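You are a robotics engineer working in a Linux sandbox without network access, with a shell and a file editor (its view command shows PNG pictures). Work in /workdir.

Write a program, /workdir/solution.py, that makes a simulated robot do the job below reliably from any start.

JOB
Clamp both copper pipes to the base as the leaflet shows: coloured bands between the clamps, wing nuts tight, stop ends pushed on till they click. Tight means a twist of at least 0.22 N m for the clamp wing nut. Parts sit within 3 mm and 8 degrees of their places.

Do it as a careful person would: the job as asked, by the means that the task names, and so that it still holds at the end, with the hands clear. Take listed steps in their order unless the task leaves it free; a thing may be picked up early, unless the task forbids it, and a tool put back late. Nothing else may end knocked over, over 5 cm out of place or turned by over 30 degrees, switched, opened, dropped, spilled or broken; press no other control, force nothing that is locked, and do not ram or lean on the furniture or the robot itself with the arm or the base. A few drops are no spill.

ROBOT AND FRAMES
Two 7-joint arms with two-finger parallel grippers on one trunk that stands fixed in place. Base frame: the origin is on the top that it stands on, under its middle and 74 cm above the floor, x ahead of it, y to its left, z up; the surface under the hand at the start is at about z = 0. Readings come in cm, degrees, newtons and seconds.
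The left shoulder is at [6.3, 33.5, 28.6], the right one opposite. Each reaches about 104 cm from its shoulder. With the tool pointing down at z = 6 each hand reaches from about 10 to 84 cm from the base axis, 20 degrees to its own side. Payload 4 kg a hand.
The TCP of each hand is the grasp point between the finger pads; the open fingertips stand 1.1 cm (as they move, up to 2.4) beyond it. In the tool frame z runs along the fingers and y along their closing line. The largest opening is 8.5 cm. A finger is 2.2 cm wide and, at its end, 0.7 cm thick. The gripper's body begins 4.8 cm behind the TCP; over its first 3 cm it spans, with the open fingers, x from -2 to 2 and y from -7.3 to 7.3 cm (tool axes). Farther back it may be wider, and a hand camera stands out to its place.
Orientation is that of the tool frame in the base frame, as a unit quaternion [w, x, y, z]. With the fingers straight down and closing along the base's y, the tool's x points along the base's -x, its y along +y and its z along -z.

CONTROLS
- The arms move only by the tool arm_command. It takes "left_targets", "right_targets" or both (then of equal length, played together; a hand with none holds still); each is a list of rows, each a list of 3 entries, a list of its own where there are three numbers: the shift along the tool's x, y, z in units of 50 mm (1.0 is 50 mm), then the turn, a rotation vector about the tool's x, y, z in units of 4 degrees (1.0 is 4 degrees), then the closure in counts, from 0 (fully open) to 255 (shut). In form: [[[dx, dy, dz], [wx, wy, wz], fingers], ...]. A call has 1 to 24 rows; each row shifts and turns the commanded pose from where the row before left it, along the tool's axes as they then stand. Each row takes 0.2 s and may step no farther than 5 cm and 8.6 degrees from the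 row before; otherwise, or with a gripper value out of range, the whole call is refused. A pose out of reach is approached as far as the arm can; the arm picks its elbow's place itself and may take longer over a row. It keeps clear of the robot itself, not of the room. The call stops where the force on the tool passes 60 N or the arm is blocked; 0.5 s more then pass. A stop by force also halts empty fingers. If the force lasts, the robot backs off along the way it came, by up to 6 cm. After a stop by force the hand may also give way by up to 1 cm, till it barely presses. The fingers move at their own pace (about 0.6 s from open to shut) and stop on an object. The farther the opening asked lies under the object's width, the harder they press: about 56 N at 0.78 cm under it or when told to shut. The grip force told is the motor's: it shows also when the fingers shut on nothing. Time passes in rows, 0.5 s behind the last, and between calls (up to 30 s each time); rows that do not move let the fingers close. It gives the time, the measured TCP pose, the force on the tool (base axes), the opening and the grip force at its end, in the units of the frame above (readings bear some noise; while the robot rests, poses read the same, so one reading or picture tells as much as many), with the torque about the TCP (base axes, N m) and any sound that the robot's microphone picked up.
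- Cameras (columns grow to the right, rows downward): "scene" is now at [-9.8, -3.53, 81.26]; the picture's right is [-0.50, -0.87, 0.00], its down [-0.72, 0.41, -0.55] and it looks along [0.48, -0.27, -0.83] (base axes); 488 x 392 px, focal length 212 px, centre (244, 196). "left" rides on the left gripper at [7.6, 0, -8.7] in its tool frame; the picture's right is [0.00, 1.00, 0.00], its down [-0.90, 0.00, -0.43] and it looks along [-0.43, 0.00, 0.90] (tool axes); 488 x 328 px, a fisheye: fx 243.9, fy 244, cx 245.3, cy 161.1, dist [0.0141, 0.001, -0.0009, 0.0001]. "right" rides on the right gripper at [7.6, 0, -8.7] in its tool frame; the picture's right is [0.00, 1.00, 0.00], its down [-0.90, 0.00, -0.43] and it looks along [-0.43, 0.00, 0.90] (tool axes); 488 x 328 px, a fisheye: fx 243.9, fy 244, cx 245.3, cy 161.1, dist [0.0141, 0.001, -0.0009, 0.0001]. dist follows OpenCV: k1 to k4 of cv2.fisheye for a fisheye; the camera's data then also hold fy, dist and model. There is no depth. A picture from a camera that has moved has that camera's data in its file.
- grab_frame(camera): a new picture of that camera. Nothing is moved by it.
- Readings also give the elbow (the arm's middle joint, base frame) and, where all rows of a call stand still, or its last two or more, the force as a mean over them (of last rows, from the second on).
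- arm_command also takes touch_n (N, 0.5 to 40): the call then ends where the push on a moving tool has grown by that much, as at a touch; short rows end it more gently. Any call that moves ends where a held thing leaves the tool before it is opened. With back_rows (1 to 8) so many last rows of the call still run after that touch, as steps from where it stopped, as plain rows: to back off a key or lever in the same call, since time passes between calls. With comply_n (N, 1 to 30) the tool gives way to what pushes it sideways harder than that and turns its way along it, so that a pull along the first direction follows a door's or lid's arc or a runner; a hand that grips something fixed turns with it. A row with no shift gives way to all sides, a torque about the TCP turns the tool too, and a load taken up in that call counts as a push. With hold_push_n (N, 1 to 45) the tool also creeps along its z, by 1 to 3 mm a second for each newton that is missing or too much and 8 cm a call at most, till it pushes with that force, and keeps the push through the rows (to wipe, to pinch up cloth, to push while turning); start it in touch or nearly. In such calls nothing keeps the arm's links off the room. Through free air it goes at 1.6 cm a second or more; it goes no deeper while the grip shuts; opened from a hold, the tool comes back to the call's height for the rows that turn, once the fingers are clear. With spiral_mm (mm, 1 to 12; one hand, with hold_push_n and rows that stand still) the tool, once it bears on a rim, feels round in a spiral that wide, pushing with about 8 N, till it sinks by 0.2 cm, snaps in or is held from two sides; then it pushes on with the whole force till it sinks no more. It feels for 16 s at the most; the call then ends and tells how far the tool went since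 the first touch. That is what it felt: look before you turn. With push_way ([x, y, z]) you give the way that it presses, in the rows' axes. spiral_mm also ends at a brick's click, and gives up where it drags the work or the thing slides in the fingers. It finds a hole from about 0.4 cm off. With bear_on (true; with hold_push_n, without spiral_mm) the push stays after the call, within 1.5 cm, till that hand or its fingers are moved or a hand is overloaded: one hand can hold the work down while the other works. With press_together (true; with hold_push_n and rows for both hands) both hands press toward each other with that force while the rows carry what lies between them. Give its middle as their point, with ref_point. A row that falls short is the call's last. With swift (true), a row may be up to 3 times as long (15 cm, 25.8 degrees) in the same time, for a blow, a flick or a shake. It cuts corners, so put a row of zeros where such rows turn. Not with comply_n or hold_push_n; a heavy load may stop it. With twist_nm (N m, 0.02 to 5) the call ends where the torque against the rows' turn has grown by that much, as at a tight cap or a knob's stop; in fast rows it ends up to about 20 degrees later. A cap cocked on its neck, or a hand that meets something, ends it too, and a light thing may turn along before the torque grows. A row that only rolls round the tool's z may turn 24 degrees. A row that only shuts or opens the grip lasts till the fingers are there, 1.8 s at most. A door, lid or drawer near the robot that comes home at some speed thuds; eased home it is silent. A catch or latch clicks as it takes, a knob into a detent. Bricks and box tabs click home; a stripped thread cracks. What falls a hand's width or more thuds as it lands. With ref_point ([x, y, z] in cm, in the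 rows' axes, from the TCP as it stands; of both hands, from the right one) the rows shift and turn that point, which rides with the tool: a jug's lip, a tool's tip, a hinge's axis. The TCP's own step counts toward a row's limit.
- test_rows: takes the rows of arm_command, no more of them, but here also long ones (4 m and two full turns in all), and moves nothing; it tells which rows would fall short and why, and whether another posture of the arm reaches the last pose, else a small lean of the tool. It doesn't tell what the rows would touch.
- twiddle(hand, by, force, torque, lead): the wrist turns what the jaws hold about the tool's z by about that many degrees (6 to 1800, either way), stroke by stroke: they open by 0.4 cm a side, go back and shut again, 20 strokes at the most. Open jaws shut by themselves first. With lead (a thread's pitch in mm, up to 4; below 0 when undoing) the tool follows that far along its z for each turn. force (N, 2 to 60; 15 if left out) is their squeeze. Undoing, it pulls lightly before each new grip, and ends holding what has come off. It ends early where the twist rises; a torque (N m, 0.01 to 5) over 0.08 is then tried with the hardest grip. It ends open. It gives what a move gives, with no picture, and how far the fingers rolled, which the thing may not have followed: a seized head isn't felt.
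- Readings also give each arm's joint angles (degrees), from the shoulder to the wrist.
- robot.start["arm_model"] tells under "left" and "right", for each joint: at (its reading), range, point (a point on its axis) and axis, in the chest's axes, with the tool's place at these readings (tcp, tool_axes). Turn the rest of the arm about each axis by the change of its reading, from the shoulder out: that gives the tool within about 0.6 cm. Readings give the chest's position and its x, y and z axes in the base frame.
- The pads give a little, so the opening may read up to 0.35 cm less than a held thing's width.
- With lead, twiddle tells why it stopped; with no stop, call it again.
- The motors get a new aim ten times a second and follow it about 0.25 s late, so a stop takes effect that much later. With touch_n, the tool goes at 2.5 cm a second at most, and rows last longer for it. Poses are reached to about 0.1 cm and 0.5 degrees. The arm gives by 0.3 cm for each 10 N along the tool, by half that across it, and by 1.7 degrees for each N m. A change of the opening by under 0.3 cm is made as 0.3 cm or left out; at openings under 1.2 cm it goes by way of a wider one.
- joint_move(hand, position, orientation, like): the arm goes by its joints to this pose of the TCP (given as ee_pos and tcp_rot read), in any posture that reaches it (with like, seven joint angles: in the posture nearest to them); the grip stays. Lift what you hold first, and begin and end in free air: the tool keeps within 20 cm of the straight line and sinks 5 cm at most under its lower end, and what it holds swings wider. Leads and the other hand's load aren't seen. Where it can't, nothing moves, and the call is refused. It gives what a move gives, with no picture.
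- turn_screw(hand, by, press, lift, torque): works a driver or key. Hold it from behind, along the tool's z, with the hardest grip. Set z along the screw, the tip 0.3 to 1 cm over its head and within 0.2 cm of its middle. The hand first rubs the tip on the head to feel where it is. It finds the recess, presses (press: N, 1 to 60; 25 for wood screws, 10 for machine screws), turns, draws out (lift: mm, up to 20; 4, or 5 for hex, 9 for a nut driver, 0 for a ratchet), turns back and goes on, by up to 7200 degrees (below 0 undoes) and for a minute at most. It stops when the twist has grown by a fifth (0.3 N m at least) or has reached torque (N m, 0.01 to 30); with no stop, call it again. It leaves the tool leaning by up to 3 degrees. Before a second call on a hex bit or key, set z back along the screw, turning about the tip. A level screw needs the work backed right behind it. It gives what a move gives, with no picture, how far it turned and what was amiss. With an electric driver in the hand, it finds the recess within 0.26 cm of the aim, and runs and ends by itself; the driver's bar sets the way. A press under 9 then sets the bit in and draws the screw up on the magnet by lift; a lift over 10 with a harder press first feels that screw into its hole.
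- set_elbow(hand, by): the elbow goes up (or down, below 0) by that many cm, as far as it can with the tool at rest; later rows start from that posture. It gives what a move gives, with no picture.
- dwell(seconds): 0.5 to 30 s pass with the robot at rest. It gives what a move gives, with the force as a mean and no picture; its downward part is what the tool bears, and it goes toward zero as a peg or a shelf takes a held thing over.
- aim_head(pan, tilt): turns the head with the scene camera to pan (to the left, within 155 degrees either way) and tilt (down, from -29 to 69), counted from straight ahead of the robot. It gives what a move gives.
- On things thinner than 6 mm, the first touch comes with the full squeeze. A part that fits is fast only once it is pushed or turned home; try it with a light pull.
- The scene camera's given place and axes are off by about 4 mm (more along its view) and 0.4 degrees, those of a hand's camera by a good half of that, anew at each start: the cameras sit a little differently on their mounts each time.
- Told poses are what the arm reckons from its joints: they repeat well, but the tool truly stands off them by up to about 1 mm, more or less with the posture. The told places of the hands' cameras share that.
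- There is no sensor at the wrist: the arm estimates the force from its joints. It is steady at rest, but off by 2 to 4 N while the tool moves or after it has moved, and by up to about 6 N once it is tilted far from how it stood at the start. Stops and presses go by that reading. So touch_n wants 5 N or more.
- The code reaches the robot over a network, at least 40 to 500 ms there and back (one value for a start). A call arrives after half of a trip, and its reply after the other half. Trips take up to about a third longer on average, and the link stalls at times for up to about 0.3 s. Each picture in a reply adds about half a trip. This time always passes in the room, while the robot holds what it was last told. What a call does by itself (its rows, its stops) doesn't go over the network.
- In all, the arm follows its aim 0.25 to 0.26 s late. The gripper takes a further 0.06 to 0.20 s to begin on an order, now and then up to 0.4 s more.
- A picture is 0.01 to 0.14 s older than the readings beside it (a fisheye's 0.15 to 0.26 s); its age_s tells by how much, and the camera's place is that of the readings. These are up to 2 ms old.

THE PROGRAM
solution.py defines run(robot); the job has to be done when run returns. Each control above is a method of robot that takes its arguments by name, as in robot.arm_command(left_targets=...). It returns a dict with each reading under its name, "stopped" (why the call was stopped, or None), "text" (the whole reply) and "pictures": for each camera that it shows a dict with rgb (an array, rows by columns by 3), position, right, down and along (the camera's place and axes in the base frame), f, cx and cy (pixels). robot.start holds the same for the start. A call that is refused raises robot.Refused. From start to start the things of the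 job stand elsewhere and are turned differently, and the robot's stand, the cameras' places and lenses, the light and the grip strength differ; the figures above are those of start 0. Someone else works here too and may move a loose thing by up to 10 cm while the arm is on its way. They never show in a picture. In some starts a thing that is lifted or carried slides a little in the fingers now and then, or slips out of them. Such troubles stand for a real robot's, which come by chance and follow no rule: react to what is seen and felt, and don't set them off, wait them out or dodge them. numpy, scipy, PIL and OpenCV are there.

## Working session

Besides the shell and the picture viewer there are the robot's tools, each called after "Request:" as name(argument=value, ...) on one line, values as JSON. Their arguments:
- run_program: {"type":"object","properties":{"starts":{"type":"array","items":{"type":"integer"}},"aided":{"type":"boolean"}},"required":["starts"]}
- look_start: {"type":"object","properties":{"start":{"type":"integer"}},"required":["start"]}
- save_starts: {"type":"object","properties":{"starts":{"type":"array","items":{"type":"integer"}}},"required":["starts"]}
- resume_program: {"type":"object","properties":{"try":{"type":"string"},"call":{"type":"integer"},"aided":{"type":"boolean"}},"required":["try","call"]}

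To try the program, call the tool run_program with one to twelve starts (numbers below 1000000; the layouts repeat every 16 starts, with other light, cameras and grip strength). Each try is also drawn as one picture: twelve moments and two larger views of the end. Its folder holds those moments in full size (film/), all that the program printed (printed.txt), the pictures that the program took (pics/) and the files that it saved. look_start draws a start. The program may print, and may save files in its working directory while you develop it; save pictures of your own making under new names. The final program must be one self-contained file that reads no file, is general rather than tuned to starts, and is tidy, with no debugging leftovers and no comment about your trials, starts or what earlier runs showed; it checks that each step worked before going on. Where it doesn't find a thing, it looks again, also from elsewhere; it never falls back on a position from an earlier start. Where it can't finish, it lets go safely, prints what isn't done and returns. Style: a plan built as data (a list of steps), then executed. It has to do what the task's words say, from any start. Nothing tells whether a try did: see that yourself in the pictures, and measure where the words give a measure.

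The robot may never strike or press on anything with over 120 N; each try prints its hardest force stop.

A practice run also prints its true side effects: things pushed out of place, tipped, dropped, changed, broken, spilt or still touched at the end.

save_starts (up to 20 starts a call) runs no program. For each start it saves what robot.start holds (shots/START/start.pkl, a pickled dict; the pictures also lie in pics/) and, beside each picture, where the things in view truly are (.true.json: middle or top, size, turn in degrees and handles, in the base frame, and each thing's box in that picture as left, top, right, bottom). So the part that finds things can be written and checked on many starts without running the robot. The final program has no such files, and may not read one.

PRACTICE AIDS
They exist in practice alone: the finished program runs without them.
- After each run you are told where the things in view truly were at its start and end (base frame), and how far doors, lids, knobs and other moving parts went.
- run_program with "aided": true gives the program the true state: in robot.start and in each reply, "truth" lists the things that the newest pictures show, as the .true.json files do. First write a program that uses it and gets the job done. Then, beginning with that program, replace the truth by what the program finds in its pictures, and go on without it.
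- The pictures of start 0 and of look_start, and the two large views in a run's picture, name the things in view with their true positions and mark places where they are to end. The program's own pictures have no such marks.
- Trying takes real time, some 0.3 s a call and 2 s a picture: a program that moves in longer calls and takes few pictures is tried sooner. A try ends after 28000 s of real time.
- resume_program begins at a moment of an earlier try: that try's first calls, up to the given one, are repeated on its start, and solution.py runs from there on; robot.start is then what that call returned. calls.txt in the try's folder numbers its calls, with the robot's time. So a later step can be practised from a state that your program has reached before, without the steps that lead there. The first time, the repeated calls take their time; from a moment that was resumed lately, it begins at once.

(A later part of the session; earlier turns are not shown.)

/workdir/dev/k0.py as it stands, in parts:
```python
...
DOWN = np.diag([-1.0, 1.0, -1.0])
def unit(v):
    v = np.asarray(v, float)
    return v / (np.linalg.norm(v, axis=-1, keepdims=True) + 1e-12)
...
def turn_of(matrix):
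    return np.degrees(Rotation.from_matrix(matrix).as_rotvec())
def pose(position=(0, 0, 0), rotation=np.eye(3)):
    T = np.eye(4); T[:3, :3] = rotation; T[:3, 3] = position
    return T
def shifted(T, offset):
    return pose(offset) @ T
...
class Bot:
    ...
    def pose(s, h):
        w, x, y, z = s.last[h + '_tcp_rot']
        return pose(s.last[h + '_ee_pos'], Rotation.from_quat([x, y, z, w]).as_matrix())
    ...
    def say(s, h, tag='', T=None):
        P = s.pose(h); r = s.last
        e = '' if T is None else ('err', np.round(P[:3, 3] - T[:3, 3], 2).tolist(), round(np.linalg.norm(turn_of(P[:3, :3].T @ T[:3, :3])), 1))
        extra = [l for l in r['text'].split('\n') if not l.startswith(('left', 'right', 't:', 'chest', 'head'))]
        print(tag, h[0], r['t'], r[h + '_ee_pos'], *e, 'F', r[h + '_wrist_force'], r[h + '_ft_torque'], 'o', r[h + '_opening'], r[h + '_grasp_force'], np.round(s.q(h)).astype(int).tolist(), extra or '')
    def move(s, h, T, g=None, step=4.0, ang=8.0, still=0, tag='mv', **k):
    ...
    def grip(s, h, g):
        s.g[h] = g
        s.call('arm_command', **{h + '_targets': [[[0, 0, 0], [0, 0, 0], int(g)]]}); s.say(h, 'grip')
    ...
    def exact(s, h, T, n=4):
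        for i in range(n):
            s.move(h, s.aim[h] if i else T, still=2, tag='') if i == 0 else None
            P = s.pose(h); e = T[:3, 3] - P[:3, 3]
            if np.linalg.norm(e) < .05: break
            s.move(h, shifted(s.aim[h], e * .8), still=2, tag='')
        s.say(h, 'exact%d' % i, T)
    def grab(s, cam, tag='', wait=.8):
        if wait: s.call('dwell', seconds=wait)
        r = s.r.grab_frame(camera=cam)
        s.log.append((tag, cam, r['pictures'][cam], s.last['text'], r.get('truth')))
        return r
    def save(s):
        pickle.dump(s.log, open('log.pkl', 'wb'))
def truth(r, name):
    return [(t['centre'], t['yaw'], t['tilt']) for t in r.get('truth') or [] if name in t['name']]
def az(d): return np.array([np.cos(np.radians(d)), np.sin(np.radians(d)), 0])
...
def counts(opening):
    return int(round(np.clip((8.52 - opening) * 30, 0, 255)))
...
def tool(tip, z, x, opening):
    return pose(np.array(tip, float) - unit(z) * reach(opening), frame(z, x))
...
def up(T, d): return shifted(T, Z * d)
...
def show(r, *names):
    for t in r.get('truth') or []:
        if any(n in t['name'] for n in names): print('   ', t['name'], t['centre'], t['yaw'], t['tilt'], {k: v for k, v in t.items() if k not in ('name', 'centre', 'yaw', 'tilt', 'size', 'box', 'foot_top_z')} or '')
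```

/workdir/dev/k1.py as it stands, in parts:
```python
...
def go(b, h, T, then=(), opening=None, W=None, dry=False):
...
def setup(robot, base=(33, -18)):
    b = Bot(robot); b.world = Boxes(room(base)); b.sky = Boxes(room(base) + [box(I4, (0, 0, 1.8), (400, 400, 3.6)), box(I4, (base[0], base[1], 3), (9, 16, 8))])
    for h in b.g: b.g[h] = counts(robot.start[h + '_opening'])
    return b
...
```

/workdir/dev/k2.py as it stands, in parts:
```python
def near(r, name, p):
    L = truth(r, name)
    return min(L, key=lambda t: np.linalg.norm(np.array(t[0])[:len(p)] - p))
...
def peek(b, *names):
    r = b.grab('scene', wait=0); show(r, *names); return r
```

Request:
resume_program(try="013_start0", call=254, aided=true)

```text
start 0: the program ran to its end; ended at 550 s after 6 calls; force stops 0; side effects: cl nut0 is still touched; picture: runs/015_start0/film.png
truly, at the start (base frame, cm): clamp shell middle [12.1, -13.3, 0.9], turned 170.0 degrees; clamp shell middle [21.2, 11.6, 0.9], turned -66.0 degrees; clamp cover plate middle [28.6, 2.2, 0.5], turned -2.0 degrees; clamp shell middle [33.4, -55.0, 0.9], turned -123.0 degrees; clamp shell middle [15.3, -42.8, 0.9], turned -63.0 degrees; clamp cover plate middle [20.8, -18.2, 0.5], turned 31.0 degrees; red banded pipe middle [45.6, -2.4, 1.9], turned -96.0 degrees; blue banded pipe middle [47.8, -38.0, 1.9], turned -110.0 degrees; clamp wing nut middle [34.5, 6.7, 0.6], turned -150.0 degrees; clamp wing nut middle [32.3, -43.1, 0.6], turned 5.0 degrees; pipe stop end middle [14.6, -5.9, 1.5], turned 73.0 degrees; pipe stop end middle [17.3, -29.1, 1.5], turned 124.0 degrees; blue pipe holder middle [47.7, -38.3, 0.8], turned -110.0 degrees; red pipe holder middle [45.6, -2.1, 0.8], turned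 -96.0 degrees; grey parts bin middle [64.0, -66.0, 3.0], turned -90.0 degrees; pipe run leaflet middle [67.2, -21.6, 13.3], turned -94.0 degrees
truly, at the end (base frame, cm): clamp shell middle [32.9, -12.0, 1.7], turned -90.0 degrees; clamp shell middle [32.9, -12.1, 3.5], turned -90.0 degrees; clamp cover plate middle [33.0, -12.1, 4.2], turned -90.0 degrees; clamp shell middle [33.0, -24.0, 1.7], turned -90.0 degrees; clamp shell middle [33.0, -24.1, 3.5], turned 90.0 degrees; clamp cover plate middle [33.0, -24.0, 4.3], turned 90.0 degrees; red banded pipe middle [31.1, -15.9, 2.6], turned 103.0 degrees; blue banded pipe middle [34.8, -20.0, 2.6], turned -80.0 degrees; clamp wing nut middle [33.0, -12.0, 5.8], turned 149.0 degrees; clamp wing nut middle [32.3, -43.1, 0.6], turned 5.0 degrees; pipe stop end middle [14.6, -5.9, 1.5], turned 73.0 degrees; pipe stop end middle [17.3, -29.1, 1.5], turned 124.0 degrees; clamp base middle [33.0, -18.0, 2.8], turned -90.0 degrees; red pipe holder middle [45.6, -2.1, 0.8], turned -96.0 degrees; blue pipe holder middle [47.7, -38.3, 0.8], turned -110.0 degrees; pipe run leaflet middle [67.2, -21.6, 13.3], turned -94.0 degrees
tw l 434.9 [32.9, -12.03, 7.94] F [-0.9, 0.5, 0.1] [-0.12, 0.08, 0.13] o 5.68 0.2 [32, 55, -51, 86, 46, 63, 126] ['fingers rolled: 1030.0', 'strokes: 6']
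{'stopped': None, 't': 434.9, 'fingers rolled': 1030.0, 'strokes': 6}
    clamp wing nut [32.9, -12.1, 6.2] -129.0 0 
    clamp wing nut [32.3, -43.1, 0.6] 5.0 113 
    clamp base [33.0, -18.1, 2.8] -90.0 0 
tw l 495.4 [33.0, -12.01, 7.73] F [0.6, 0.2, 1.2] [-0.05, 0.2, 0.18] o 5.68 0.1 [30, 57, -56, 86, 51, 65, 164] ['fingers rolled: 760.0', 'strokes: 5']
{'stopped': None, 't': 495.4, 'fingers rolled': 760.0, 'strokes': 5}
    clamp wing nut [33.0, -12.0, 6.0] -170.0 0 
    clamp wing nut [32.3, -43.1, 0.6] 5.0 113 
    clamp base [33.0, -18.0, 2.8] -90.0 0 
tw l 550.1 [32.99, -12.05, 7.41] F [-0.3, 0.2, 0.8] [-0.26, 0.33, 0.4] o 1.68 55.3 [54, 44, -9, 88, 8, 49, -6] ['fingers rolled: 398.0', 'strokes: 4', 'stopped: the grip shut on nothing']
{'stopped': 'the grip shut on nothing', 't': 550.1, 'fingers rolled': 398.0, 'strokes': 4}
    clamp wing nut [33.0, -12.0, 5.8] 149.0 0 
    clamp wing nut [32.3, -43.1, 0.6] 5.0 113 
    clamp base [33.0, -18.0, 2.8] -90.0 0
```

```bash
cd /workdir; cat > dev/e10.py <<'E'
def run(robot):
    b = setup(robot); h = 'left'; b.g[h] = G = counts(3.0); O = counts(5.2)
    def rows(deg, n, g, dz=0): return [[[0, 0, dz / n / 5], [0, 0, deg / n / 4], g]] * n
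    def call(tag, R, **k):
        b.call('arm_command', **{h + '_targets': R}, **k); b.say(h, tag)
    call('push', rows(0, 1, G, .15) + rows(0, 1, G))
    for k in range(16):
        call('turn%d' % k, rows(180, 12, G, .0625), twist_nm=.2)
        stop = b.last['stopped']
        if stop or k % 4 == 0: peek(b, 'nut', 'base')
        if stop and k > 9: break
        if stop: return
        call('back', rows(0, 1, O) + rows(-180, 10, O) + rows(0, 1, O) + rows(0, 1, G))
    for k in range(6):
        call('more', rows(4, 2, G) + rows(0, 3, G)); peek(b, 'nut', 'base')
E
cat dev/model.py dev/k0.py dev/k1.py dev/k2.py dev/e10.py > solution.py
```

```text
(no output)
```

Request:
resume_program(try="013_start0", call=254, aided=true)

```text
start 0: the program ran to its end; ended at 391 s after 8 calls; force stops 0; side effects: cl nut0 is still touched; picture: runs/016_start0/film.png
truly, at the start (base frame, cm): clamp shell middle [12.1, -13.3, 0.9], turned 170.0 degrees; clamp shell middle [21.2, 11.6, 0.9], turned -66.0 degrees; clamp cover plate middle [28.6, 2.2, 0.5], turned -2.0 degrees; clamp shell middle [33.4, -55.0, 0.9], turned -123.0 degrees; clamp shell middle [15.3, -42.8, 0.9], turned -63.0 degrees; clamp cover plate middle [20.8, -18.2, 0.5], turned 31.0 degrees; red banded pipe middle [45.6, -2.4, 1.9], turned -96.0 degrees; blue banded pipe middle [47.8, -38.0, 1.9], turned -110.0 degrees; clamp wing nut middle [34.5, 6.7, 0.6], turned -150.0 degrees; clamp wing nut middle [32.3, -43.1, 0.6], turned 5.0 degrees; pipe stop end middle [14.6, -5.9, 1.5], turned 73.0 degrees; pipe stop end middle [17.3, -29.1, 1.5], turned 124.0 degrees; blue pipe holder middle [47.7, -38.3, 0.8], turned -110.0 degrees; red pipe holder middle [45.6, -2.1,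 0.8], turned -96.0 degrees; grey parts bin middle [64.0, -66.0, 3.0], turned -90.0 degrees; pipe run leaflet middle [67.2, -21.6, 13.3], turned -94.0 degrees
truly, at the end (base frame, cm): clamp shell middle [32.9, -12.0, 1.7], turned -90.0 degrees; clamp shell middle [32.9, -12.1, 3.5], turned -89.0 degrees; clamp cover plate middle [33.0, -12.1, 4.3], turned -90.0 degrees; clamp shell middle [33.0, -24.0, 1.7], turned -89.0 degrees; clamp shell middle [33.0, -24.1, 3.5], turned 90.0 degrees; clamp cover plate middle [33.0, -24.0, 4.3], turned 90.0 degrees; red banded pipe middle [31.1, -15.9, 2.6], turned 165.0 degrees; blue banded pipe middle [34.8, -20.0, 2.6], turned 167.0 degrees; clamp wing nut middle [32.9, -12.0, 6.4], turned 97.0 degrees; clamp wing nut middle [32.3, -43.1, 0.6], turned 5.0 degrees; pipe stop end middle [14.6, -5.9, 1.5], turned 73.0 degrees; pipe stop end middle [17.3, -29.1, 1.5], turned 124.0 degrees; clamp base middle [32.9, -18.0, 2.8], turned -90.0 degrees; red pipe holder middle [45.6, -2.1, 0.8], turned -96.0 degrees; blue pipe holder middle [47.7, -38.3, 0.8], turned -110.0 degrees; pipe run leaflet middle [67.2, -21.6, 13.3], turned -94.0 degrees
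push l 369.8 [32.96, -12.09, 8.37] F [-1.4, 2.1, 3.3] [-0.3, -0.04, 0.17] o 3.88 55.0 [61, 42, 3, 88, -3, 50, -147] 
turn0 l 373.1 [32.93, -12.16, 8.13] F [-0.5, -3.7, 0.6] [0.2, 0.11, 0.07] o 3.88 54.1 [35, 52, -45, 87, 40, 59, 0] 
    clamp wing nut [32.9, -12.0, 6.5] -1.0 0 
    clamp wing nut [32.3, -43.1, 0.6] 5.0 113 
    clamp base [33.0, -18.0, 2.8] -90.0 0 
back l 378.8 [32.91, -12.03, 8.12] F [-3.0, 2.9, 1.9] [-0.18, 0.0, 0.13] o 3.88 54.9 [92, 56, 62, 89, -52, 68, -109] 
turn1 l 382.0 [32.89, -11.98, 8.05] F [-3.6, 3.6, 2.6] [-0.11, 0.14, 0.04] o 3.88 54.8 [45, 46, -25, 87, 22, 52, 13] 
back l 387.6 [32.89, -12.03, 8.0] F [-3.1, 2.1, 2.5] [-0.14, -0.07, 0.03] o 3.88 54.7 [91, 55, 59, 89, -50, 65, -110] 
turn2 l 390.7 [32.89, -12.03, 8.0] F [-1.0, 1.5, 0.4] [-0.24, 0.08, 0.08] o 3.88 54.4 [64, 43, 8, 88, -7, 49, -61] ['stopped in row 6 (left hand): the torque grew by the amount asked; the commanded pose is now the measured one']
    clamp wing nut [32.9, -12.0, 6.4] 97.0 0 
    clamp wing nut [32.3, -43.1, 0.6] 5.0 113 
    clamp base [32.9, -18.0, 2.8] -90.0 0
```

```bash
cd /workdir; d=$(ls -d runs/* | tail -1); grep -v "43.1" $d/printed.txt | cut -c1-170 | head -42; tail -1 $d/calls.txt
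```

```text
push l 369.8 [32.96, -12.09, 8.37] F [-1.4, 2.1, 3.3] [-0.3, -0.04, 0.17] o 3.88 55.0 [61, 42, 3, 88, -3, 50, -147] 
turn0 l 373.1 [32.93, -12.16, 8.13] F [-0.5, -3.7, 0.6] [0.2, 0.11, 0.07] o 3.88 54.1 [35, 52, -45, 87, 40, 59, 0] 
    clamp wing nut [32.9, -12.0, 6.5] -1.0 0 
    clamp base [33.0, -18.0, 2.8] -90.0 0 
back l 378.8 [32.91, -12.03, 8.12] F [-3.0, 2.9, 1.9] [-0.18, 0.0, 0.13] o 3.88 54.9 [92, 56, 62, 89, -52, 68, -109] 
turn1 l 382.0 [32.89, -11.98, 8.05] F [-3.6, 3.6, 2.6] [-0.11, 0.14, 0.04] o 3.88 54.8 [45, 46, -25, 87, 22, 52, 13] 
back l 387.6 [32.89, -12.03, 8.0] F [-3.1, 2.1, 2.5] [-0.14, -0.07, 0.03] o 3.88 54.7 [91, 55, 59, 89, -50, 65, -110] 
turn2 l 390.7 [32.89, -12.03, 8.0] F [-1.0, 1.5, 0.4] [-0.24, 0.08, 0.08] o 3.88 54.4 [64, 43, 8, 88, -7, 49, -61] ['stopped in row 6 (left hand): the torque grew by the 
    clamp wing nut [32.9, -12.0, 6.4] 97.0 0 
    clamp base [32.9, -18.0, 2.8] -90.0 0 
262 390.8 s grab_frame
```

```bash
cd /workdir; cat > dev/e10.py <<'E'
def run(robot):
    b = setup(robot); h = 'left'; b.g[h] = G = counts(3.0); O = counts(5.2)
    def rows(deg, n, g, dz=0): return [[[0, 0, dz / n / 5], [0, 0, deg / n / 4], g]] * n
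    def call(tag, R, **k):
        b.call('arm_command', **{h + '_targets': R}, **k); b.say(h, tag)
    call('push', rows(0, 1, G, .15) + rows(0, 1, G))
    call('first', rows(90, 8, G, .03))
    for k in range(13):
        call('turn%d' % k, rows(180, 12, G, .0625), twist_nm=.45)
        stop = b.last['stopped']
        if stop or k > 8: peek(b, 'nut', 'base')
        if stop or k == 12: break
        call('back', rows(0, 1, O) + rows(-180, 10, O) + rows(0, 1, O) + rows(0, 1, G))
E
cat dev/model.py dev/k0.py dev/k1.py dev/k2.py dev/e10.py > solution.py
```

```text
(no output)
```

Request:
resume_program(try="013_start0", call=254, aided=true)

```text
start 0: the program ran to its end; ended at 462 s after 25 calls; force stops 0; side effects: cl cover0 is still touched; cl nut0 is still touched; picture: runs/017_start0/film.png
truly, at the start (base frame, cm): clamp shell middle [12.1, -13.3, 0.9], turned 170.0 degrees; clamp shell middle [21.2, 11.6, 0.9], turned -66.0 degrees; clamp cover plate middle [28.6, 2.2, 0.5], turned -2.0 degrees; clamp shell middle [33.4, -55.0, 0.9], turned -123.0 degrees; clamp shell middle [15.3, -42.8, 0.9], turned -63.0 degrees; clamp cover plate middle [20.8, -18.2, 0.5], turned 31.0 degrees; red banded pipe middle [45.6, -2.4, 1.9], turned -96.0 degrees; blue banded pipe middle [47.8, -38.0, 1.9], turned -110.0 degrees; clamp wing nut middle [34.5, 6.7, 0.6], turned -150.0 degrees; clamp wing nut middle [32.3, -43.1, 0.6], turned 5.0 degrees; pipe stop end middle [14.6, -5.9, 1.5], turned 73.0 degrees; pipe stop end middle [17.3, -29.1, 1.5], turned 124.0 degrees; blue pipe holder middle [47.7, -38.3, 0.8], turned -110.0 degrees; red pipe holder middle [45.6, -2.1, 0.8], turned -96.0 degrees; grey parts bin middle [64.0, -66.0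, 3.0], turned -90.0 degrees; pipe run leaflet middle [67.2, -21.6, 13.3], turned -94.0 degrees
truly, at the end (base frame, cm): clamp shell middle [32.9, -12.0, 1.7], turned -90.0 degrees; clamp shell middle [32.9, -12.1, 3.5], turned -89.0 degrees; clamp cover plate middle [32.9, -12.0, 4.3], turned -86.0 degrees; clamp shell middle [32.9, -24.0, 1.7], turned -90.0 degrees; clamp shell middle [32.9, -24.1, 3.5], turned 90.0 degrees; clamp cover plate middle [32.9, -24.0, 4.3], turned 90.0 degrees; red banded pipe middle [31.1, -15.9, 2.6], turned 10.0 degrees; blue banded pipe middle [34.7, -20.1, 2.6], turned -174.0 degrees; clamp wing nut middle [32.9, -12.0, 5.9], turned 55.0 degrees; clamp wing nut middle [32.3, -43.1, 0.6], turned 5.0 degrees; pipe stop end middle [14.6, -5.9, 1.5], turned 73.0 degrees; pipe stop end middle [17.3, -29.1, 1.5], turned 124.0 degrees; clamp base middle [33.0, -18.0, 2.8], turned -90.0 degrees; red pipe holder middle [45.6, -2.1, 0.8], turned -96.0 degrees; blue pipe holder middle [47.7, -38.3, 0.8], turned -110.0 degrees; pipe run leaflet middle [67.2, -21.6, 13.3], turned -94.0 degrees
389.9 [32.97, -12.03, 8.02] F [-0.2, 1.4, -0.9] [-0.13, 0.15, 0.2] o 3.88 54.3 [91, 55, 59, 89, -51, 66, -20] 
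turn2 l 393.1 [32.83, -12.02, 7.94] F [-3.7, 2.8, 3.0] [-0.05, 0.18, 0.15] o 3.88 55.2 [44, 46, -26, 87, 24, 52, 103] 
back l 398.5 [32.97, -12.04, 7.92] F [-0.6, 0.5, 0.1] [0.2, -0.05, 0.2] o 3.88 54.7 [89, 53, 54, 89, -46, 63, -23] 
turn3 l 401.7 [32.87, -12.03, 7.86] F [-2.7, 2.9, 2.2] [-0.23, 0.15, 0.05] o 3.88 54.7 [40, 48, -33, 87, 30, 54, 98] 
back l 407.3 [32.98, -12.02, 7.77] F [-0.4, 1.6, 1.1] [-0.24, 0.04, 0.08] o 3.88 54.9 [89, 54, 56, 89, -48, 64, -22] 
turn4 l 410.5 [32.86, -12.02, 7.71] F [-3.2, 3.3, 3.0] [-0.1, 0.03, 0.13] o 3.88 54.4 [44, 46, -26, 87, 24, 52, 103] 
back l 416.0 [33.0, -12.03, 7.65] F [-0.8, 1.4, 0.3] [-0.22, 0.02, 0.16] o 3.88 54.3 [88, 53, 54, 89, -47, 63, -23] 
turn5 l 419.2 [32.86, -12.02, 7.61] F [-4.4, 2.1, 1.8] [0.12, 0.15, 0.11] o 3.88 54.5 [40, 48, -33, 87, 30, 54, 98] 
back l 425.0 [32.96, -12.02, 7.58] F [-1.3, 2.4, 3.9] [-0.19, 0.04, 0.02] o 3.88 54.4 [89, 54, 56, 89, -48, 63, -22] 
turn6 l 428.1 [32.89, -12.01, 7.52] F [-3.4, 3.3, 1.7] [0.01, -0.14, 0.09] o 3.88 54.3 [43, 47, -28, 88, 26, 52, 101] 
back l 433.6 [33.01, -12.02, 7.43] F [-1.0, 0.1, 0.8] [-0.05, -0.01, 0.1] o 3.88 54.6 [92, 57, 62, 89, -53, 67, -18] 
turn7 l 436.7 [32.85, -12.03, 7.36] F [-5.7, 3.0, 2.9] [-0.04, -0.12, 0.17] o 3.88 54.0 [41, 48, -32, 88, 29, 53, 99] 
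back l 442.2 [33.02, -12.03, 7.31] F [0.3, 0.6, 0.4] [0.03, 0.09, 0.18] o 3.88 53.4 [92, 57, 62, 89, -53, 67, -19] 
turn8 l 445.5 [32.81, -12.02, 7.23] F [-3.9, 4.2, 5.1] [-0.29, 0.24, 0.15] o 3.88 54.1 [40, 48, -33, 88, 31, 53, 97] 
back l 451.1 [32.94, -12.03, 7.24] F [-1.2, 0.8, 3.7] [-0.03, -0.1, -0.08] o 3.88 53.7 [90, 55, 58, 90, -51, 65, -20] 
turn9 l 455.1 [32.88, -12.03, 7.18] F [-2.6, 4.7, 2.7] [-0.17, 0.09, 0.11] o 3.88 53.8 [41, 48, -32, 87, 30, 53, 98] 
    clamp wing nut [32.9, -12.0, 5.9] 84.0 0 
    clamp wing nut [32.3, -43.1, 0.6] 5.0 113 
    clamp base [33.0, -18.0, 2.8] -90.0 0 
back l 460.3 [33.01, -12.02, 7.0] F [0.3, 1.7, 1.7] [-0.12, 0.17, 0.03] o 3.88 40.0 [86, 52, 50, 89, -44, 60, -25] 
turn10 l 461.6 [33.0, -12.08, 7.06] F [-1.8, 1.8, 2.3] [-0.08, -0.31, -0.04] o 3.88 52.9 [76, 46, 30, 89, -26, 52, -9] ['stopped in row 4 (left hand): the torque grew by the amount asked; the commanded pose is now the measured one']
    clamp wing nut [32.9, -12.0, 5.9] 55.0 0 
    clamp wing nut [32.3, -43.1, 0.6] 5.0 113 
    clamp base [33.0, -18.0, 2.8] -90.0 0
```

```bash
cd /workdir; d=$(ls -d runs/* | tail -1); grep -v "43.1" $d/printed.txt | cut -c1-125 | head -20; tail -12 $d/calls.txt
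```

```text
push l 369.8 [32.96, -12.09, 8.37] F [-1.4, 2.1, 3.3] [-0.31, -0.04, 0.18] o 3.88 55.0 [61, 42, 3, 88, -3, 50, -147] 
first l 372.1 [33.07, -12.01, 8.18] F [1.6, -1.2, -0.2] [0.1, 0.23, 0.22] o 3.88 54.1 [47, 45, -21, 87, 19, 51, -73] 
turn0 l 375.4 [32.74, -12.01, 8.1] F [-4.2, 0.4, 0.8] [-0.02, -0.02, 0.05] o 3.88 54.2 [26, 63, -68, 86, 60, 73, 78] 
back l 380.8 [33.02, -12.03, 8.12] F [0.0, 0.6, 0.0] [-0.07, 0.16, 0.13] o 3.88 55.0 [92, 56, 62, 89, -53, 68, -19] 
turn1 l 383.9 [32.81, -12.02, 8.07] F [-5.4, 3.2, 3.2] [-0.16, 0.05, 0.12] o 3.88 54.7 [43, 46, -28, 87, 25, 53, 102] 
back l 389.9 [32.97, -12.03, 8.02] F [-0.2, 1.4, -0.9] [-0.13, 0.15, 0.2] o 3.88 54.3 [91, 55, 59, 89, -51, 66, -20] 
turn2 l 393.1 [32.83, -12.02, 7.94] F [-3.7, 2.8, 3.0] [-0.05, 0.18, 0.15] o 3.88 55.2 [44, 46, -26, 87, 24, 52, 103] 
back l 398.5 [32.97, -12.04, 7.92] F [-0.6, 0.5, 0.1] [0.2, -0.05, 0.2] o 3.88 54.7 [89, 53, 54, 89, -46, 63, -23] 
turn3 l 401.7 [32.87, -12.03, 7.86] F [-2.7, 2.9, 2.2] [-0.23, 0.15, 0.05] o 3.88 54.7 [40, 48, -33, 87, 30, 54, 98] 
back l 407.3 [32.98, -12.02, 7.77] F [-0.4, 1.6, 1.1] [-0.24, 0.04, 0.08] o 3.88 54.9 [89, 54, 56, 89, -48, 64, -22] 
turn4 l 410.5 [32.86, -12.02, 7.71] F [-3.2, 3.3, 3.0] [-0.1, 0.03, 0.13] o 3.88 54.4 [44, 46, -26, 87, 24, 52, 103] 
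back l 416.0 [33.0, -12.03, 7.65] F [-0.8, 1.4, 0.3] [-0.22, 0.02, 0.16] o 3.88 54.3 [88, 53, 54, 89, -47, 63, -23] 
turn5 l 419.2 [32.86, -12.02, 7.61] F [-4.4, 2.1, 1.8] [0.12, 0.15, 0.11] o 3.88 54.5 [40, 48, -33, 87, 30, 54, 98] 
back l 425.0 [32.96, -12.02, 7.58] F [-1.3, 2.4, 3.9] [-0.19, 0.04, 0.02] o 3.88 54.4 [89, 54, 56, 89, -48, 63, -22] 
turn6 l 428.1 [32.89, -12.01, 7.52] F [-3.4, 3.3, 1.7] [0.01, -0.14, 0.09] o 3.88 54.3 [43, 47, -28, 88, 26, 52, 101] 
back l 433.6 [33.01, -12.02, 7.43] F [-1.0, 0.1, 0.8] [-0.05, -0.01, 0.1] o 3.88 54.6 [92, 57, 62, 89, -53, 67, -18] 
turn7 l 436.7 [32.85, -12.03, 7.36] F [-5.7, 3.0, 2.9] [-0.04, -0.12, 0.17] o 3.88 54.0 [41, 48, -32, 88, 29, 53, 99] 
back l 442.2 [33.02, -12.03, 7.31] F [0.3, 0.6, 0.4] [0.03, 0.09, 0.18] o 3.88 53.4 [92, 57, 62, 89, -53, 67, -19] 
turn8 l 445.5 [32.81, -12.02, 7.23] F [-3.9, 4.2, 5.1] [-0.29, 0.24, 0.15] o 3.88 54.1 [40, 48, -33, 88, 31, 53, 97] 
back l 451.1 [32.94, -12.03, 7.24] F [-1.2, 0.8, 3.7] [-0.03, -0.1, -0.08] o 3.88 53.7 [90, 55, 58, 90, -51, 65, -20] 
268 425.0 s arm_command
269 428.1 s arm_command
270 433.6 s arm_command
271 436.7 s arm_command
272 442.2 s arm_command
273 445.5 s arm_command
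274 451.1 s arm_command
275 455.1 s arm_command
276 455.2 s grab_frame
277 460.3 s arm_command
278 461.6 s arm_command
279 461.8 s grab_frame
```

```bash
cd /workdir; cat > dev/e11.py <<'E'
def run(robot):
    b = setup(robot); h = 'left'; b.g[h] = G = counts(3.0); O = counts(5.2)
    def rows(deg, n, g, dz=0): return [[[0, 0, dz / n / 5], [0, 0, deg / n / 4], g]] * n
    def call(tag, R, **k):
        b.call('arm_command', **{h + '_targets': R}, **k); b.say(h, tag)
    call('back', rows(0, 1, O) + rows(-180, 10, O, -.5) + rows(0, 1, O) + rows(0, 1, G))
    for k in range(3):
        call('turn%d' % k, rows(180, 12, G, .03), twist_nm=.45)
        stop = b.last['stopped']
        peek(b, 'nut', 'base')
        if stop or k == 2: break
        call('back', rows(0, 1, O) + rows(-180, 10, O) + rows(0, 1, O) + rows(0, 1, G))
    for k in range(5):
        call('more', rows(4, 2, G) + rows(0, 3, G)); peek(b, 'nut', 'base')
E
cat dev/model.py dev/k0.py dev/k1.py dev/k2.py dev/e11.py > solution.py
```

```text
(no output)
```

Request:
resume_program(try="017_start0", call=275, aided=true)

```text
start 0: the program ran to its end; ended at 481 s after 16 calls; force stops 0; side effects: cl nut0 is still touched; picture: runs/018_start0/film.png
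truly, at the start (base frame, cm): clamp shell middle [12.1, -13.3, 0.9], turned 170.0 degrees; clamp shell middle [21.2, 11.6, 0.9], turned -66.0 degrees; clamp cover plate middle [28.6, 2.2, 0.5], turned -2.0 degrees; clamp shell middle [33.4, -55.0, 0.9], turned -123.0 degrees; clamp shell middle [15.3, -42.8, 0.9], turned -63.0 degrees; clamp cover plate middle [20.8, -18.2, 0.5], turned 31.0 degrees; red banded pipe middle [45.6, -2.4, 1.9], turned -96.0 degrees; blue banded pipe middle [47.8, -38.0, 1.9], turned -110.0 degrees; clamp wing nut middle [34.5, 6.7, 0.6], turned -150.0 degrees; clamp wing nut middle [32.3, -43.1, 0.6], turned 5.0 degrees; pipe stop end middle [14.6, -5.9, 1.5], turned 73.0 degrees; pipe stop end middle [17.3, -29.1, 1.5], turned 124.0 degrees; blue pipe holder middle [47.7, -38.3, 0.8], turned -110.0 degrees; red pipe holder middle [45.6, -2.1, 0.8], turned -96.0 degrees; grey parts bin middle [64.0, -66.0, 3.0], turned -90.0 degrees; pipe run leaflet middle [67.2, -21.6, 13.3], turned -94.0 degrees
truly, at the end (base frame, cm): clamp shell middle [32.9, -12.0, 1.7], turned -90.0 degrees; clamp shell middle [32.9, -12.1, 3.5], turned -90.0 degrees; clamp cover plate middle [33.0, -12.1, 4.2], turned -91.0 degrees; clamp shell middle [33.0, -24.0, 1.7], turned -90.0 degrees; clamp shell middle [33.0, -24.1, 3.5], turned 90.0 degrees; clamp cover plate middle [33.0, -24.0, 4.3], turned 90.0 degrees; red banded pipe middle [31.1, -15.9, 2.6], turned 67.0 degrees; blue banded pipe middle [34.7, -20.0, 2.6], turned -115.0 degrees; clamp wing nut middle [32.9, -12.0, 5.8], turned 156.0 degrees; clamp wing nut middle [32.3, -43.1, 0.6], turned 5.0 degrees; pipe stop end middle [14.6, -5.9, 1.5], turned 73.0 degrees; pipe stop end middle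 [17.3, -29.1, 1.5], turned 124.0 degrees; clamp base middle [33.0, -18.0, 2.8], turned -90.0 degrees; red pipe holder middle [45.6, -2.1, 0.8], turned -96.0 degrees; blue pipe holder middle [47.7, -38.3, 0.8], turned -110.0 degrees; pipe run leaflet middle [67.2, -21.6, 13.3], turned -94.0 degrees
back l 460.5 [33.01, -12.04, 7.54] F [0.0, 0.4, 1.0] [-0.07, 0.04, 0.08] o 3.88 54.4 [88, 53, 54, 89, -47, 63, -23] 
turn0 l 463.7 [32.85, -12.0, 7.51] F [-3.9, 0.8, 1.2] [-0.12, 0.0, 0.16] o 3.88 53.7 [38, 49, -37, 87, 34, 55, 95] 
    clamp wing nut [32.9, -12.0, 5.9] -97.0 0 
    clamp wing nut [32.3, -43.1, 0.6] 5.0 113 
    clamp base [33.0, -18.0, 2.8] -90.0 0 
back l 469.4 [32.95, -12.01, 7.54] F [-2.6, 3.4, 0.7] [-0.31, -0.06, 0.01] o 3.88 54.1 [89, 54, 55, 89, -48, 63, -22] 
turn1 l 472.0 [32.93, -12.04, 7.5] F [-0.1, -0.6, 1.8] [-0.07, 0.67, 0.01] o 3.88 53.6 [60, 43, 2, 88, -2, 49, 32] ['stopped in row 7 (left hand): the torque grew by the amount asked; the commanded pose is now the measured one']
    clamp wing nut [32.9, -12.0, 5.8] 174.0 0 
    clamp wing nut [32.3, -43.1, 0.6] 5.0 113 
    clamp base [33.0, -18.0, 2.8] -90.0 0 
more l 473.8 [32.93, -12.04, 7.49] F [1.2, -0.3, 1.0] [-0.14, 0.41, 0.49] o 3.88 54.2 [60, 43, 1, 88, -1, 49, 35] 
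    clamp wing nut [32.9, -12.0, 5.8] 171.0 0 
    clamp wing nut [32.3, -43.1, 0.6] 5.0 113 
    clamp base [33.0, -18.0, 2.8] -90.0 0 
more l 475.7 [32.91, -12.06, 7.49] F [-0.1, 0.3, 0.1] [0.0, 0.53, 0.22] o 3.88 54.2 [59, 43, 0, 88, 0, 49, 38] 
    clamp wing nut [32.9, -12.0, 5.8] 167.0 0 
    clamp wing nut [32.3, -43.1, 0.6] 5.0 113 
    clamp base [33.0, -18.0, 2.8] -90.0 0 
more l 477.5 [32.91, -12.06, 7.47] F [-3.0, 2.0, 3.2] [-0.14, -0.71, -0.02] o 3.88 54.0 [58, 43, -1, 88, 1, 49, 41] 
    clamp wing nut [32.9, -12.0, 5.8] 164.0 0 
    clamp wing nut [32.3, -43.1, 0.6] 5.0 113 
    clamp base [33.0, -18.0, 2.8] -90.0 0 
more l 479.4 [32.91, -12.06, 7.46] F [1.5, -0.5, 2.1] [-0.22, 0.29, 0.52] o 3.88 54.1 [58, 44, -2, 88, 2, 49, 44] 
    clamp wing nut [32.9, -12.0, 5.8] 160.0 0 
    clamp wing nut [32.3, -43.1, 0.6] 5.0 113 
    clamp base [33.0, -18.0, 2.8] -90.0 0 
more l 481.2 [32.91, -12.05, 7.46] F [0.5, -0.6, 1.0] [0.13, 0.5, 0.33] o 3.88 54.2 [57, 44, -3, 88, 3, 49, 48] 
    clamp wing nut [32.9, -12.0, 5.8] 156.0 0 
    clamp wing nut [32.3, -43.1, 0.6] 5.0 113 
    clamp base [33.0, -18.0, 2.8] -90.0 0
```

```bash
cd /workdir; d=$(ls -d runs/* | tail -1); grep -v "43.1" $d/printed.txt | cut -c1-155 | head -12; cat $d/calls.txt | tail -22 | head -14
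```

```text
back l 460.5 [33.01, -12.04, 7.54] F [0.0, 0.4, 1.0] [-0.07, 0.04, 0.08] o 3.88 54.4 [88, 53, 54, 89, -47, 63, -23] 
turn0 l 463.7 [32.85, -12.0, 7.51] F [-3.9, 0.8, 1.2] [-0.12, 0.0, 0.16] o 3.88 53.7 [38, 49, -37, 87, 34, 55, 95] 
    clamp wing nut [32.9, -12.0, 5.9] -97.0 0 
    clamp base [33.0, -18.0, 2.8] -90.0 0 
back l 469.4 [32.95, -12.01, 7.54] F [-2.6, 3.4, 0.7] [-0.31, -0.06, 0.01] o 3.88 54.1 [89, 54, 55, 89, -48, 63, -22] 
turn1 l 472.0 [32.93, -12.04, 7.5] F [-0.1, -0.6, 1.8] [-0.07, 0.67, 0.01] o 3.88 53.6 [60, 43, 2, 88, -2, 49, 32] ['stopped in row 7 (left hand): the torq
    clamp wing nut [32.9, -12.0, 5.8] 174.0 0 
    clamp base [33.0, -18.0, 2.8] -90.0 0 
more l 473.8 [32.93, -12.04, 7.49] F [1.2, -0.3, 1.0] [-0.14, 0.41, 0.49] o 3.88 54.2 [60, 43, 1, 88, -1, 49, 35] 
    clamp wing nut [32.9, -12.0, 5.8] 171.0 0 
    clamp base [33.0, -18.0, 2.8] -90.0 0 
more l 475.7 [32.91, -12.06, 7.49] F [-0.1, 0.3, 0.1] [0.0, 0.53, 0.22] o 3.88 54.2 [59, 43, 0, 88, 0, 49, 38] 
270 433.6 s arm_command
271 436.7 s arm_command
272 442.2 s arm_command
273 445.5 s arm_command
274 451.1 s arm_command
275 455.1 s arm_command
276 460.5 s arm_command
277 463.7 s arm_command
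278 463.8 s grab_frame
279 469.4 s arm_command
280 472.0 s arm_command
281 472.1 s grab_frame
282 473.8 s arm_command
283 474.0 s grab_frame
```

```bash
cd /workdir; cat > dev/e12.py <<'E'
def run(robot):
    b = setup(robot); h = 'left'; b.g[h] = G = counts(3.0); O = counts(5.2)
    def rows(deg, n, g, dz=0): return [[[0, 0, dz / n / 5], [0, 0, deg / n / 4], g]] * n
    for k in range(16):
        b.call('arm_command', left_targets=rows(8, 2, G)); heard = b.last.get('heard')
        M = [b.call('dwell', seconds=.5)['left_ft_torque'][2] for _ in range(4)]
        r = b.grab('scene', wait=0); n = near(r, 'nut', [33, -12]); base = truth(r, 'base')[0]
        print(k, M, b.last['left_wrist_force'], round(turn_of(b.pose(h)[:3, :3] @ DOWN)[2], 1), n[1], base[1], heard)
        if abs(base[1] + 90) > 12: break
E
cat dev/model.py dev/k0.py dev/k1.py dev/k2.py dev/e12.py > solution.py
```

```text
(no output)
```

Request:
resume_program(try="018_start0", call=280, aided=true)

```text
start 0: the program ran to its end; ended at 567 s after 96 calls; force stops 0; side effects: none; picture: runs/019_start0/film.png
truly, at the start (base frame, cm): clamp shell middle [12.1, -13.3, 0.9], turned 170.0 degrees; clamp shell middle [21.2, 11.6, 0.9], turned -66.0 degrees; clamp cover plate middle [28.6, 2.2, 0.5], turned -2.0 degrees; clamp shell middle [33.4, -55.0, 0.9], turned -123.0 degrees; clamp shell middle [15.3, -42.8, 0.9], turned -63.0 degrees; clamp cover plate middle [20.8, -18.2, 0.5], turned 31.0 degrees; red banded pipe middle [45.6, -2.4, 1.9], turned -96.0 degrees; blue banded pipe middle [47.8, -38.0, 1.9], turned -110.0 degrees; clamp wing nut middle [34.5, 6.7, 0.6], turned -150.0 degrees; clamp wing nut middle [32.3, -43.1, 0.6], turned 5.0 degrees; pipe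 stop end middle [14.6, -5.9, 1.5], turned 73.0 degrees; pipe stop end middle [17.3, -29.1, 1.5], turned 124.0 degrees; blue pipe holder middle [47.7, -38.3, 0.8], turned -110.0 degrees; red pipe holder middle [45.6, -2.1, 0.8], turned -96.0 degrees; grey parts bin middle [64.0, -66.0, 3.0], turned -90.0 degrees; pipe run leaflet middle [67.2, -21.6, 13.3], turned -94.0 degrees
truly, at the end (base frame, cm): clamp shell middle [33.0, -11.9, 1.7], turned -91.0 degrees; clamp shell middle [33.0, -12.0, 3.5], turned -91.0 degrees; clamp cover plate middle [33.1, -12.0, 4.2], turned -91.0 degrees; clamp shell middle [32.8, -23.9, 1.7], turned -91.0 degrees; clamp shell middle [32.8, -23.9, 3.5], turned 89.0 degrees; clamp cover plate middle [32.9, -23.9, 4.3], turned 89.0 degrees; red banded pipe middle [31.2, -15.7, 2.6], turned 87.0 degrees; blue banded pipe middle [34.7, -20.0, 2.6], turned -94.0 degrees; clamp wing nut middle [33.1, -11.9, 5.8], turned 145.0 degrees; clamp wing nut middle [32.3, -43.1, 0.6], turned 5.0 degrees; pipe stop end middle [14.6, -5.9, 1.5], turned 73.0 degrees; pipe stop end middle [17.3, -29.1, 1.5], turned 124.0 degrees; clamp base middle [33.0, -17.9, 2.8], turned -91.0 degrees; red pipe holder middle [45.6, -2.1, 0.8], turned -96.0 degrees; blue pipe holder middle [47.7, -38.3, 0.8], turned -110.0 degrees; pipe run leaflet middle [67.2, -21.6, 13.3], turned -94.0 degrees
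0 [-0.13, 0.0, -0.02, -0.19] [-1.8, 1.8, 2.5] 83.0 167.0 -90.0 None
1 [-0.2, -0.13, 0.49, 0.41] [2.2, 0.0, 0.3] 74.9 160.0 -90.0 None
2 [0.37, 0.21, 0.4, -0.03] [-0.9, 2.1, 0.6] 66.7 152.0 -90.0 None
3 [0.14, 0.18, 0.15, 0.43] [-0.7, -1.0, -2.1] 58.9 147.0 -90.0 None
4 [0.44, 0.42, 0.18, 0.38] [-0.1, -0.4, -2.8] 50.8 144.0 -90.0 None
5 [0.26, 0.27, 0.16, 0.06] [-0.3, 0.3, 1.4] 42.9 142.0 -91.0 None
6 [0.0, -0.14, -0.1, -0.18] [1.1, 3.9, 2.4] 34.4 142.0 -91.0 None
7 [-0.01, -0.02, 0.05, 0.04] [-3.1, 1.8, 0.7] 26.1 143.0 -91.0 None
8 [0.1, 0.09, 0.09, 0.08] [-2.1, 0.9, 1.0] 18.5 145.0 -91.0 None
9 [0.15, 0.15, 0.14, 0.14] [0.6, -0.8, 1.0] 10.7 145.0 -91.0 None
10 [0.07, 0.07, 0.07, 0.06] [-0.5, 0.4, 0.7] 2.5 145.0 -91.0 None
11 [0.07, 0.06, 0.06, 0.07] [0.1, -0.1, 0.4] -5.5 145.0 -91.0 None
12 [0.01, 0.01, 0.0, 0.0] [-0.9, 0.8, 1.2] -13.1 145.0 -91.0 None
13 [-0.03, -0.02, -0.03, -0.02] [-0.4, 0.4, 0.8] -21.4 145.0 -91.0 None
14 [-0.03, -0.02, -0.02, -0.01] [-0.1, 0.6, -0.5] -29.2 145.0 -91.0 None
15 [0.16, 0.16, 0.16, 0.15] [-0.6, -0.6, 0.7] -37.4 145.0 -91.0 None
```

```bash
cd /workdir; cat > dev/e12.py <<'E'
def run(robot):
    b = setup(robot); h = 'left'; b.g[h] = G = 255; O = counts(5.2)
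    def rows(deg, n, g, dz=0): return [[[0, 0, dz / n / 5], [0, 0, deg / n / 4], g]] * n
    b.call('arm_command', left_targets=rows(0, 1, O) + rows(-90, 8, O, -.1) + rows(0, 1, G)); b.say(h)
    print([b.call('dwell', seconds=.5)['left_ft_torque'][2] for _ in range(2)])
    for k in range(20):
        b.call('arm_command', left_targets=rows(8, 2, G)); heard = b.last.get('heard')
        M = [b.call('dwell', seconds=.5)['left_ft_torque'][2] for _ in range(2)]
        r = b.grab('scene', wait=0); n = near(r, 'nut', [33, -12]); base = truth(r, 'base')[0]
        print(k, M, b.last['left_wrist_force'], round(turn_of(b.pose(h)[:3, :3] @ DOWN)[2], 1), b.last['left_opening'], n[1], base[1], heard)
        if abs(base[1] + 90) > 12: break
    b.grab(h)
E
cat dev/model.py dev/k0.py dev/k1.py dev/k2.py dev/e12.py > solution.py
```

```text
(no output)
```

Request:
resume_program(try="018_start0", call=280, aided=true)

```text
start 0: the program ran to its end; ended at 529 s after 61 calls; force stops 0; side effects: cl nut0 is still touched; picture: runs/020_start0/film.png
truly, at the start (base frame, cm): clamp shell middle [12.1, -13.3, 0.9], turned 170.0 degrees; clamp shell middle [21.2, 11.6, 0.9], turned -66.0 degrees; clamp cover plate middle [28.6, 2.2, 0.5], turned -2.0 degrees; clamp shell middle [33.4, -55.0, 0.9], turned -123.0 degrees; clamp shell middle [15.3, -42.8, 0.9], turned -63.0 degrees; clamp cover plate middle [20.8, -18.2, 0.5], turned 31.0 degrees; red banded pipe middle [45.6, -2.4, 1.9], turned -96.0 degrees; blue banded pipe middle [47.8, -38.0, 1.9], turned -110.0 degrees; clamp wing nut middle [34.5, 6.7, 0.6], turned -150.0 degrees; clamp wing nut middle [32.3, -43.1, 0.6], turned 5.0 degrees; pipe stop end middle [14.6, -5.9, 1.5], turned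 73.0 degrees; pipe stop end middle [17.3, -29.1, 1.5], turned 124.0 degrees; blue pipe holder middle [47.7, -38.3, 0.8], turned -110.0 degrees; red pipe holder middle [45.6, -2.1, 0.8], turned -96.0 degrees; grey parts bin middle [64.0, -66.0, 3.0], turned -90.0 degrees; pipe run leaflet middle [67.2, -21.6, 13.3], turned -94.0 degrees
truly, at the end (base frame, cm): clamp shell middle [32.9, -12.0, 1.7], turned -104.0 degrees; clamp shell middle [32.9, -12.0, 3.5], turned -106.0 degrees; clamp cover plate middle [33.0, -12.1, 4.2], turned -106.0 degrees; clamp shell middle [29.9, -23.6, 1.7], turned -105.0 degrees; clamp shell middle [29.9, -23.6, 3.5], turned 75.0 degrees; clamp cover plate middle [30.0, -23.6, 4.2], turned 75.0 degrees; red banded pipe middle [30.2, -15.3, 2.6], turned 69.0 degrees; blue banded pipe middle [32.6, -20.2, 2.6], turned -111.0 degrees; clamp wing nut middle [33.0, -12.0, 5.8], turned 99.0 degrees; clamp wing nut middle [32.3, -43.1, 0.6], turned 5.0 degrees; pipe stop end middle [14.6, -5.9, 1.5], turned 73.0 degrees; pipe stop end middle [17.3, -29.1, 1.5], turned 124.0 degrees; clamp base middle [31.5, -17.8, 2.8], turned -105.0 degrees; red pipe holder middle [45.6, -2.1, 0.8], turned -96.0 degrees; blue pipe holder middle [47.7, -38.3, 0.8], turned -110.0 degrees; pipe run leaflet middle [67.2, -21.6, 13.3], turned -94.0 degrees
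 l 475.8 [32.93, -12.04, 7.58] F [-1.1, 0.8, 0.6] [-0.11, 0.06, 0.05] o 1.63 56.4 [75, 45, 26, 89, -23, 52, -41] 
[0.07, 0.07]
0 [0.26, 0.15] [-2.1, 3.0, 1.0] 172.8 1.56 174.0 -90.0 None
1 [0.27, 0.34] [0.5, 1.3, 0.5] 165.1 1.6 167.0 -90.0 None
2 [0.34, 0.04] [0.7, 0.0, 1.4] 157.0 1.6 161.0 -90.0 None
3 [0.43, 0.51] [-0.8, 0.6, 1.0] 149.0 1.63 155.0 -90.0 None
4 [0.52, 0.45] [-1.5, 0.9, 1.5] 141.0 1.68 155.0 -90.0 None
5 [0.19, 0.12] [-0.3, 1.6, 0.0] 132.9 1.68 155.0 -90.0 None
6 [0.57, 0.28] [-0.8, 0.5, 0.0] 125.0 1.68 154.0 -90.0 None
7 [0.41, 0.36] [-0.6, 0.9, 3.1] 117.1 1.68 146.0 -90.0 None
8 [0.69, 0.53] [-0.6, 0.6, 0.8] 109.3 1.68 139.0 -90.0 None
9 [0.66, 0.48] [1.2, -1.5, 1.8] 101.6 1.68 131.0 -90.0 None
10 [0.88, 0.7] [1.1, 0.3, 1.2] 93.7 1.68 123.0 -90.0 None
11 [0.84, 0.92] [1.0, 2.8, 1.2] 85.7 1.68 116.0 -92.0 None
12 [0.67, 0.67] [3.0, -1.6, 1.6] 77.5 1.68 107.0 -98.0 None
13 [0.61, 0.51] [1.6, 3.3, 2.4] 69.6 1.68 99.0 -105.0 None
```

```bash
cd /workdir; sed -n '316,318p' runs/020_start0/calls.txt; cat > dev/e13.py <<'E'
def run(robot):
    b = setup(robot); h = 'left'; b.g[h] = 255
    b.grip(h, counts(5.2)); b.move(h, up(b.pose(h), 8))
    x, y, yaw = 14.6, -5.9, 73
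    T = tool([x, y, .5], -Z, az(yaw), 3.05)
    go(b, h, up(T, 9), [T]); b.grip(h, counts(4.6)); b.grab(h, 'pre'); b.move(h, up(T, 2)); b.exact(h, T, 2); b.grip(h, 255); b.move(h, up(T, 10)); b.grab(h, 'held')
    S = tool([31.13, -1.6 + 1.4 + .6, 2.62 - 1.53 + .5], -Z, Y, 3.05)
    go(b, h, up(S, 8), [S]); b.move(h, S); b.exact(h, S, 2); r = b.grab(h, 'before'); show(r, 'stop', 'red b')
    b.grip('right', counts(.8))
    B = tool([31.13, -30.2 - 1.1 - .5, 1.2], unit(-Z + Y * .3), -Y, 0)
    go(b, 'right', up(B, 8), [B]); b.move('right', B); b.grab('right', 'brace')
    b.move('right', shifted(B, Y * 1.0), step=.1, touch_n=5); show(b.grab('right', 'brace'), 'base', 'red b')
    for k in range(20):
        b.move(h, shifted(b.aim[h], -Y * .25), still=2, tag=''); r = b.last
        g = b.grab('scene', wait=0)
        print(k, r['left_ee_pos'], r['left_wrist_force'], r['right_wrist_force'][1], near(g, 'stop', [31, -1])[0], truth(g, 'red b')[0][0][1], r.get('heard'), r['stopped'])
        if r['left_wrist_force'][1] > 50 or r['stopped']: break
    b.grab(h, 'after'); b.save()
E
cat dev/model.py dev/k0.py dev/k1.py dev/k2.py dev/e13.py > solution.py
```

```text
316 507.2 s arm_command
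317 508.4 s dwell
318 509.5 s dwell
```

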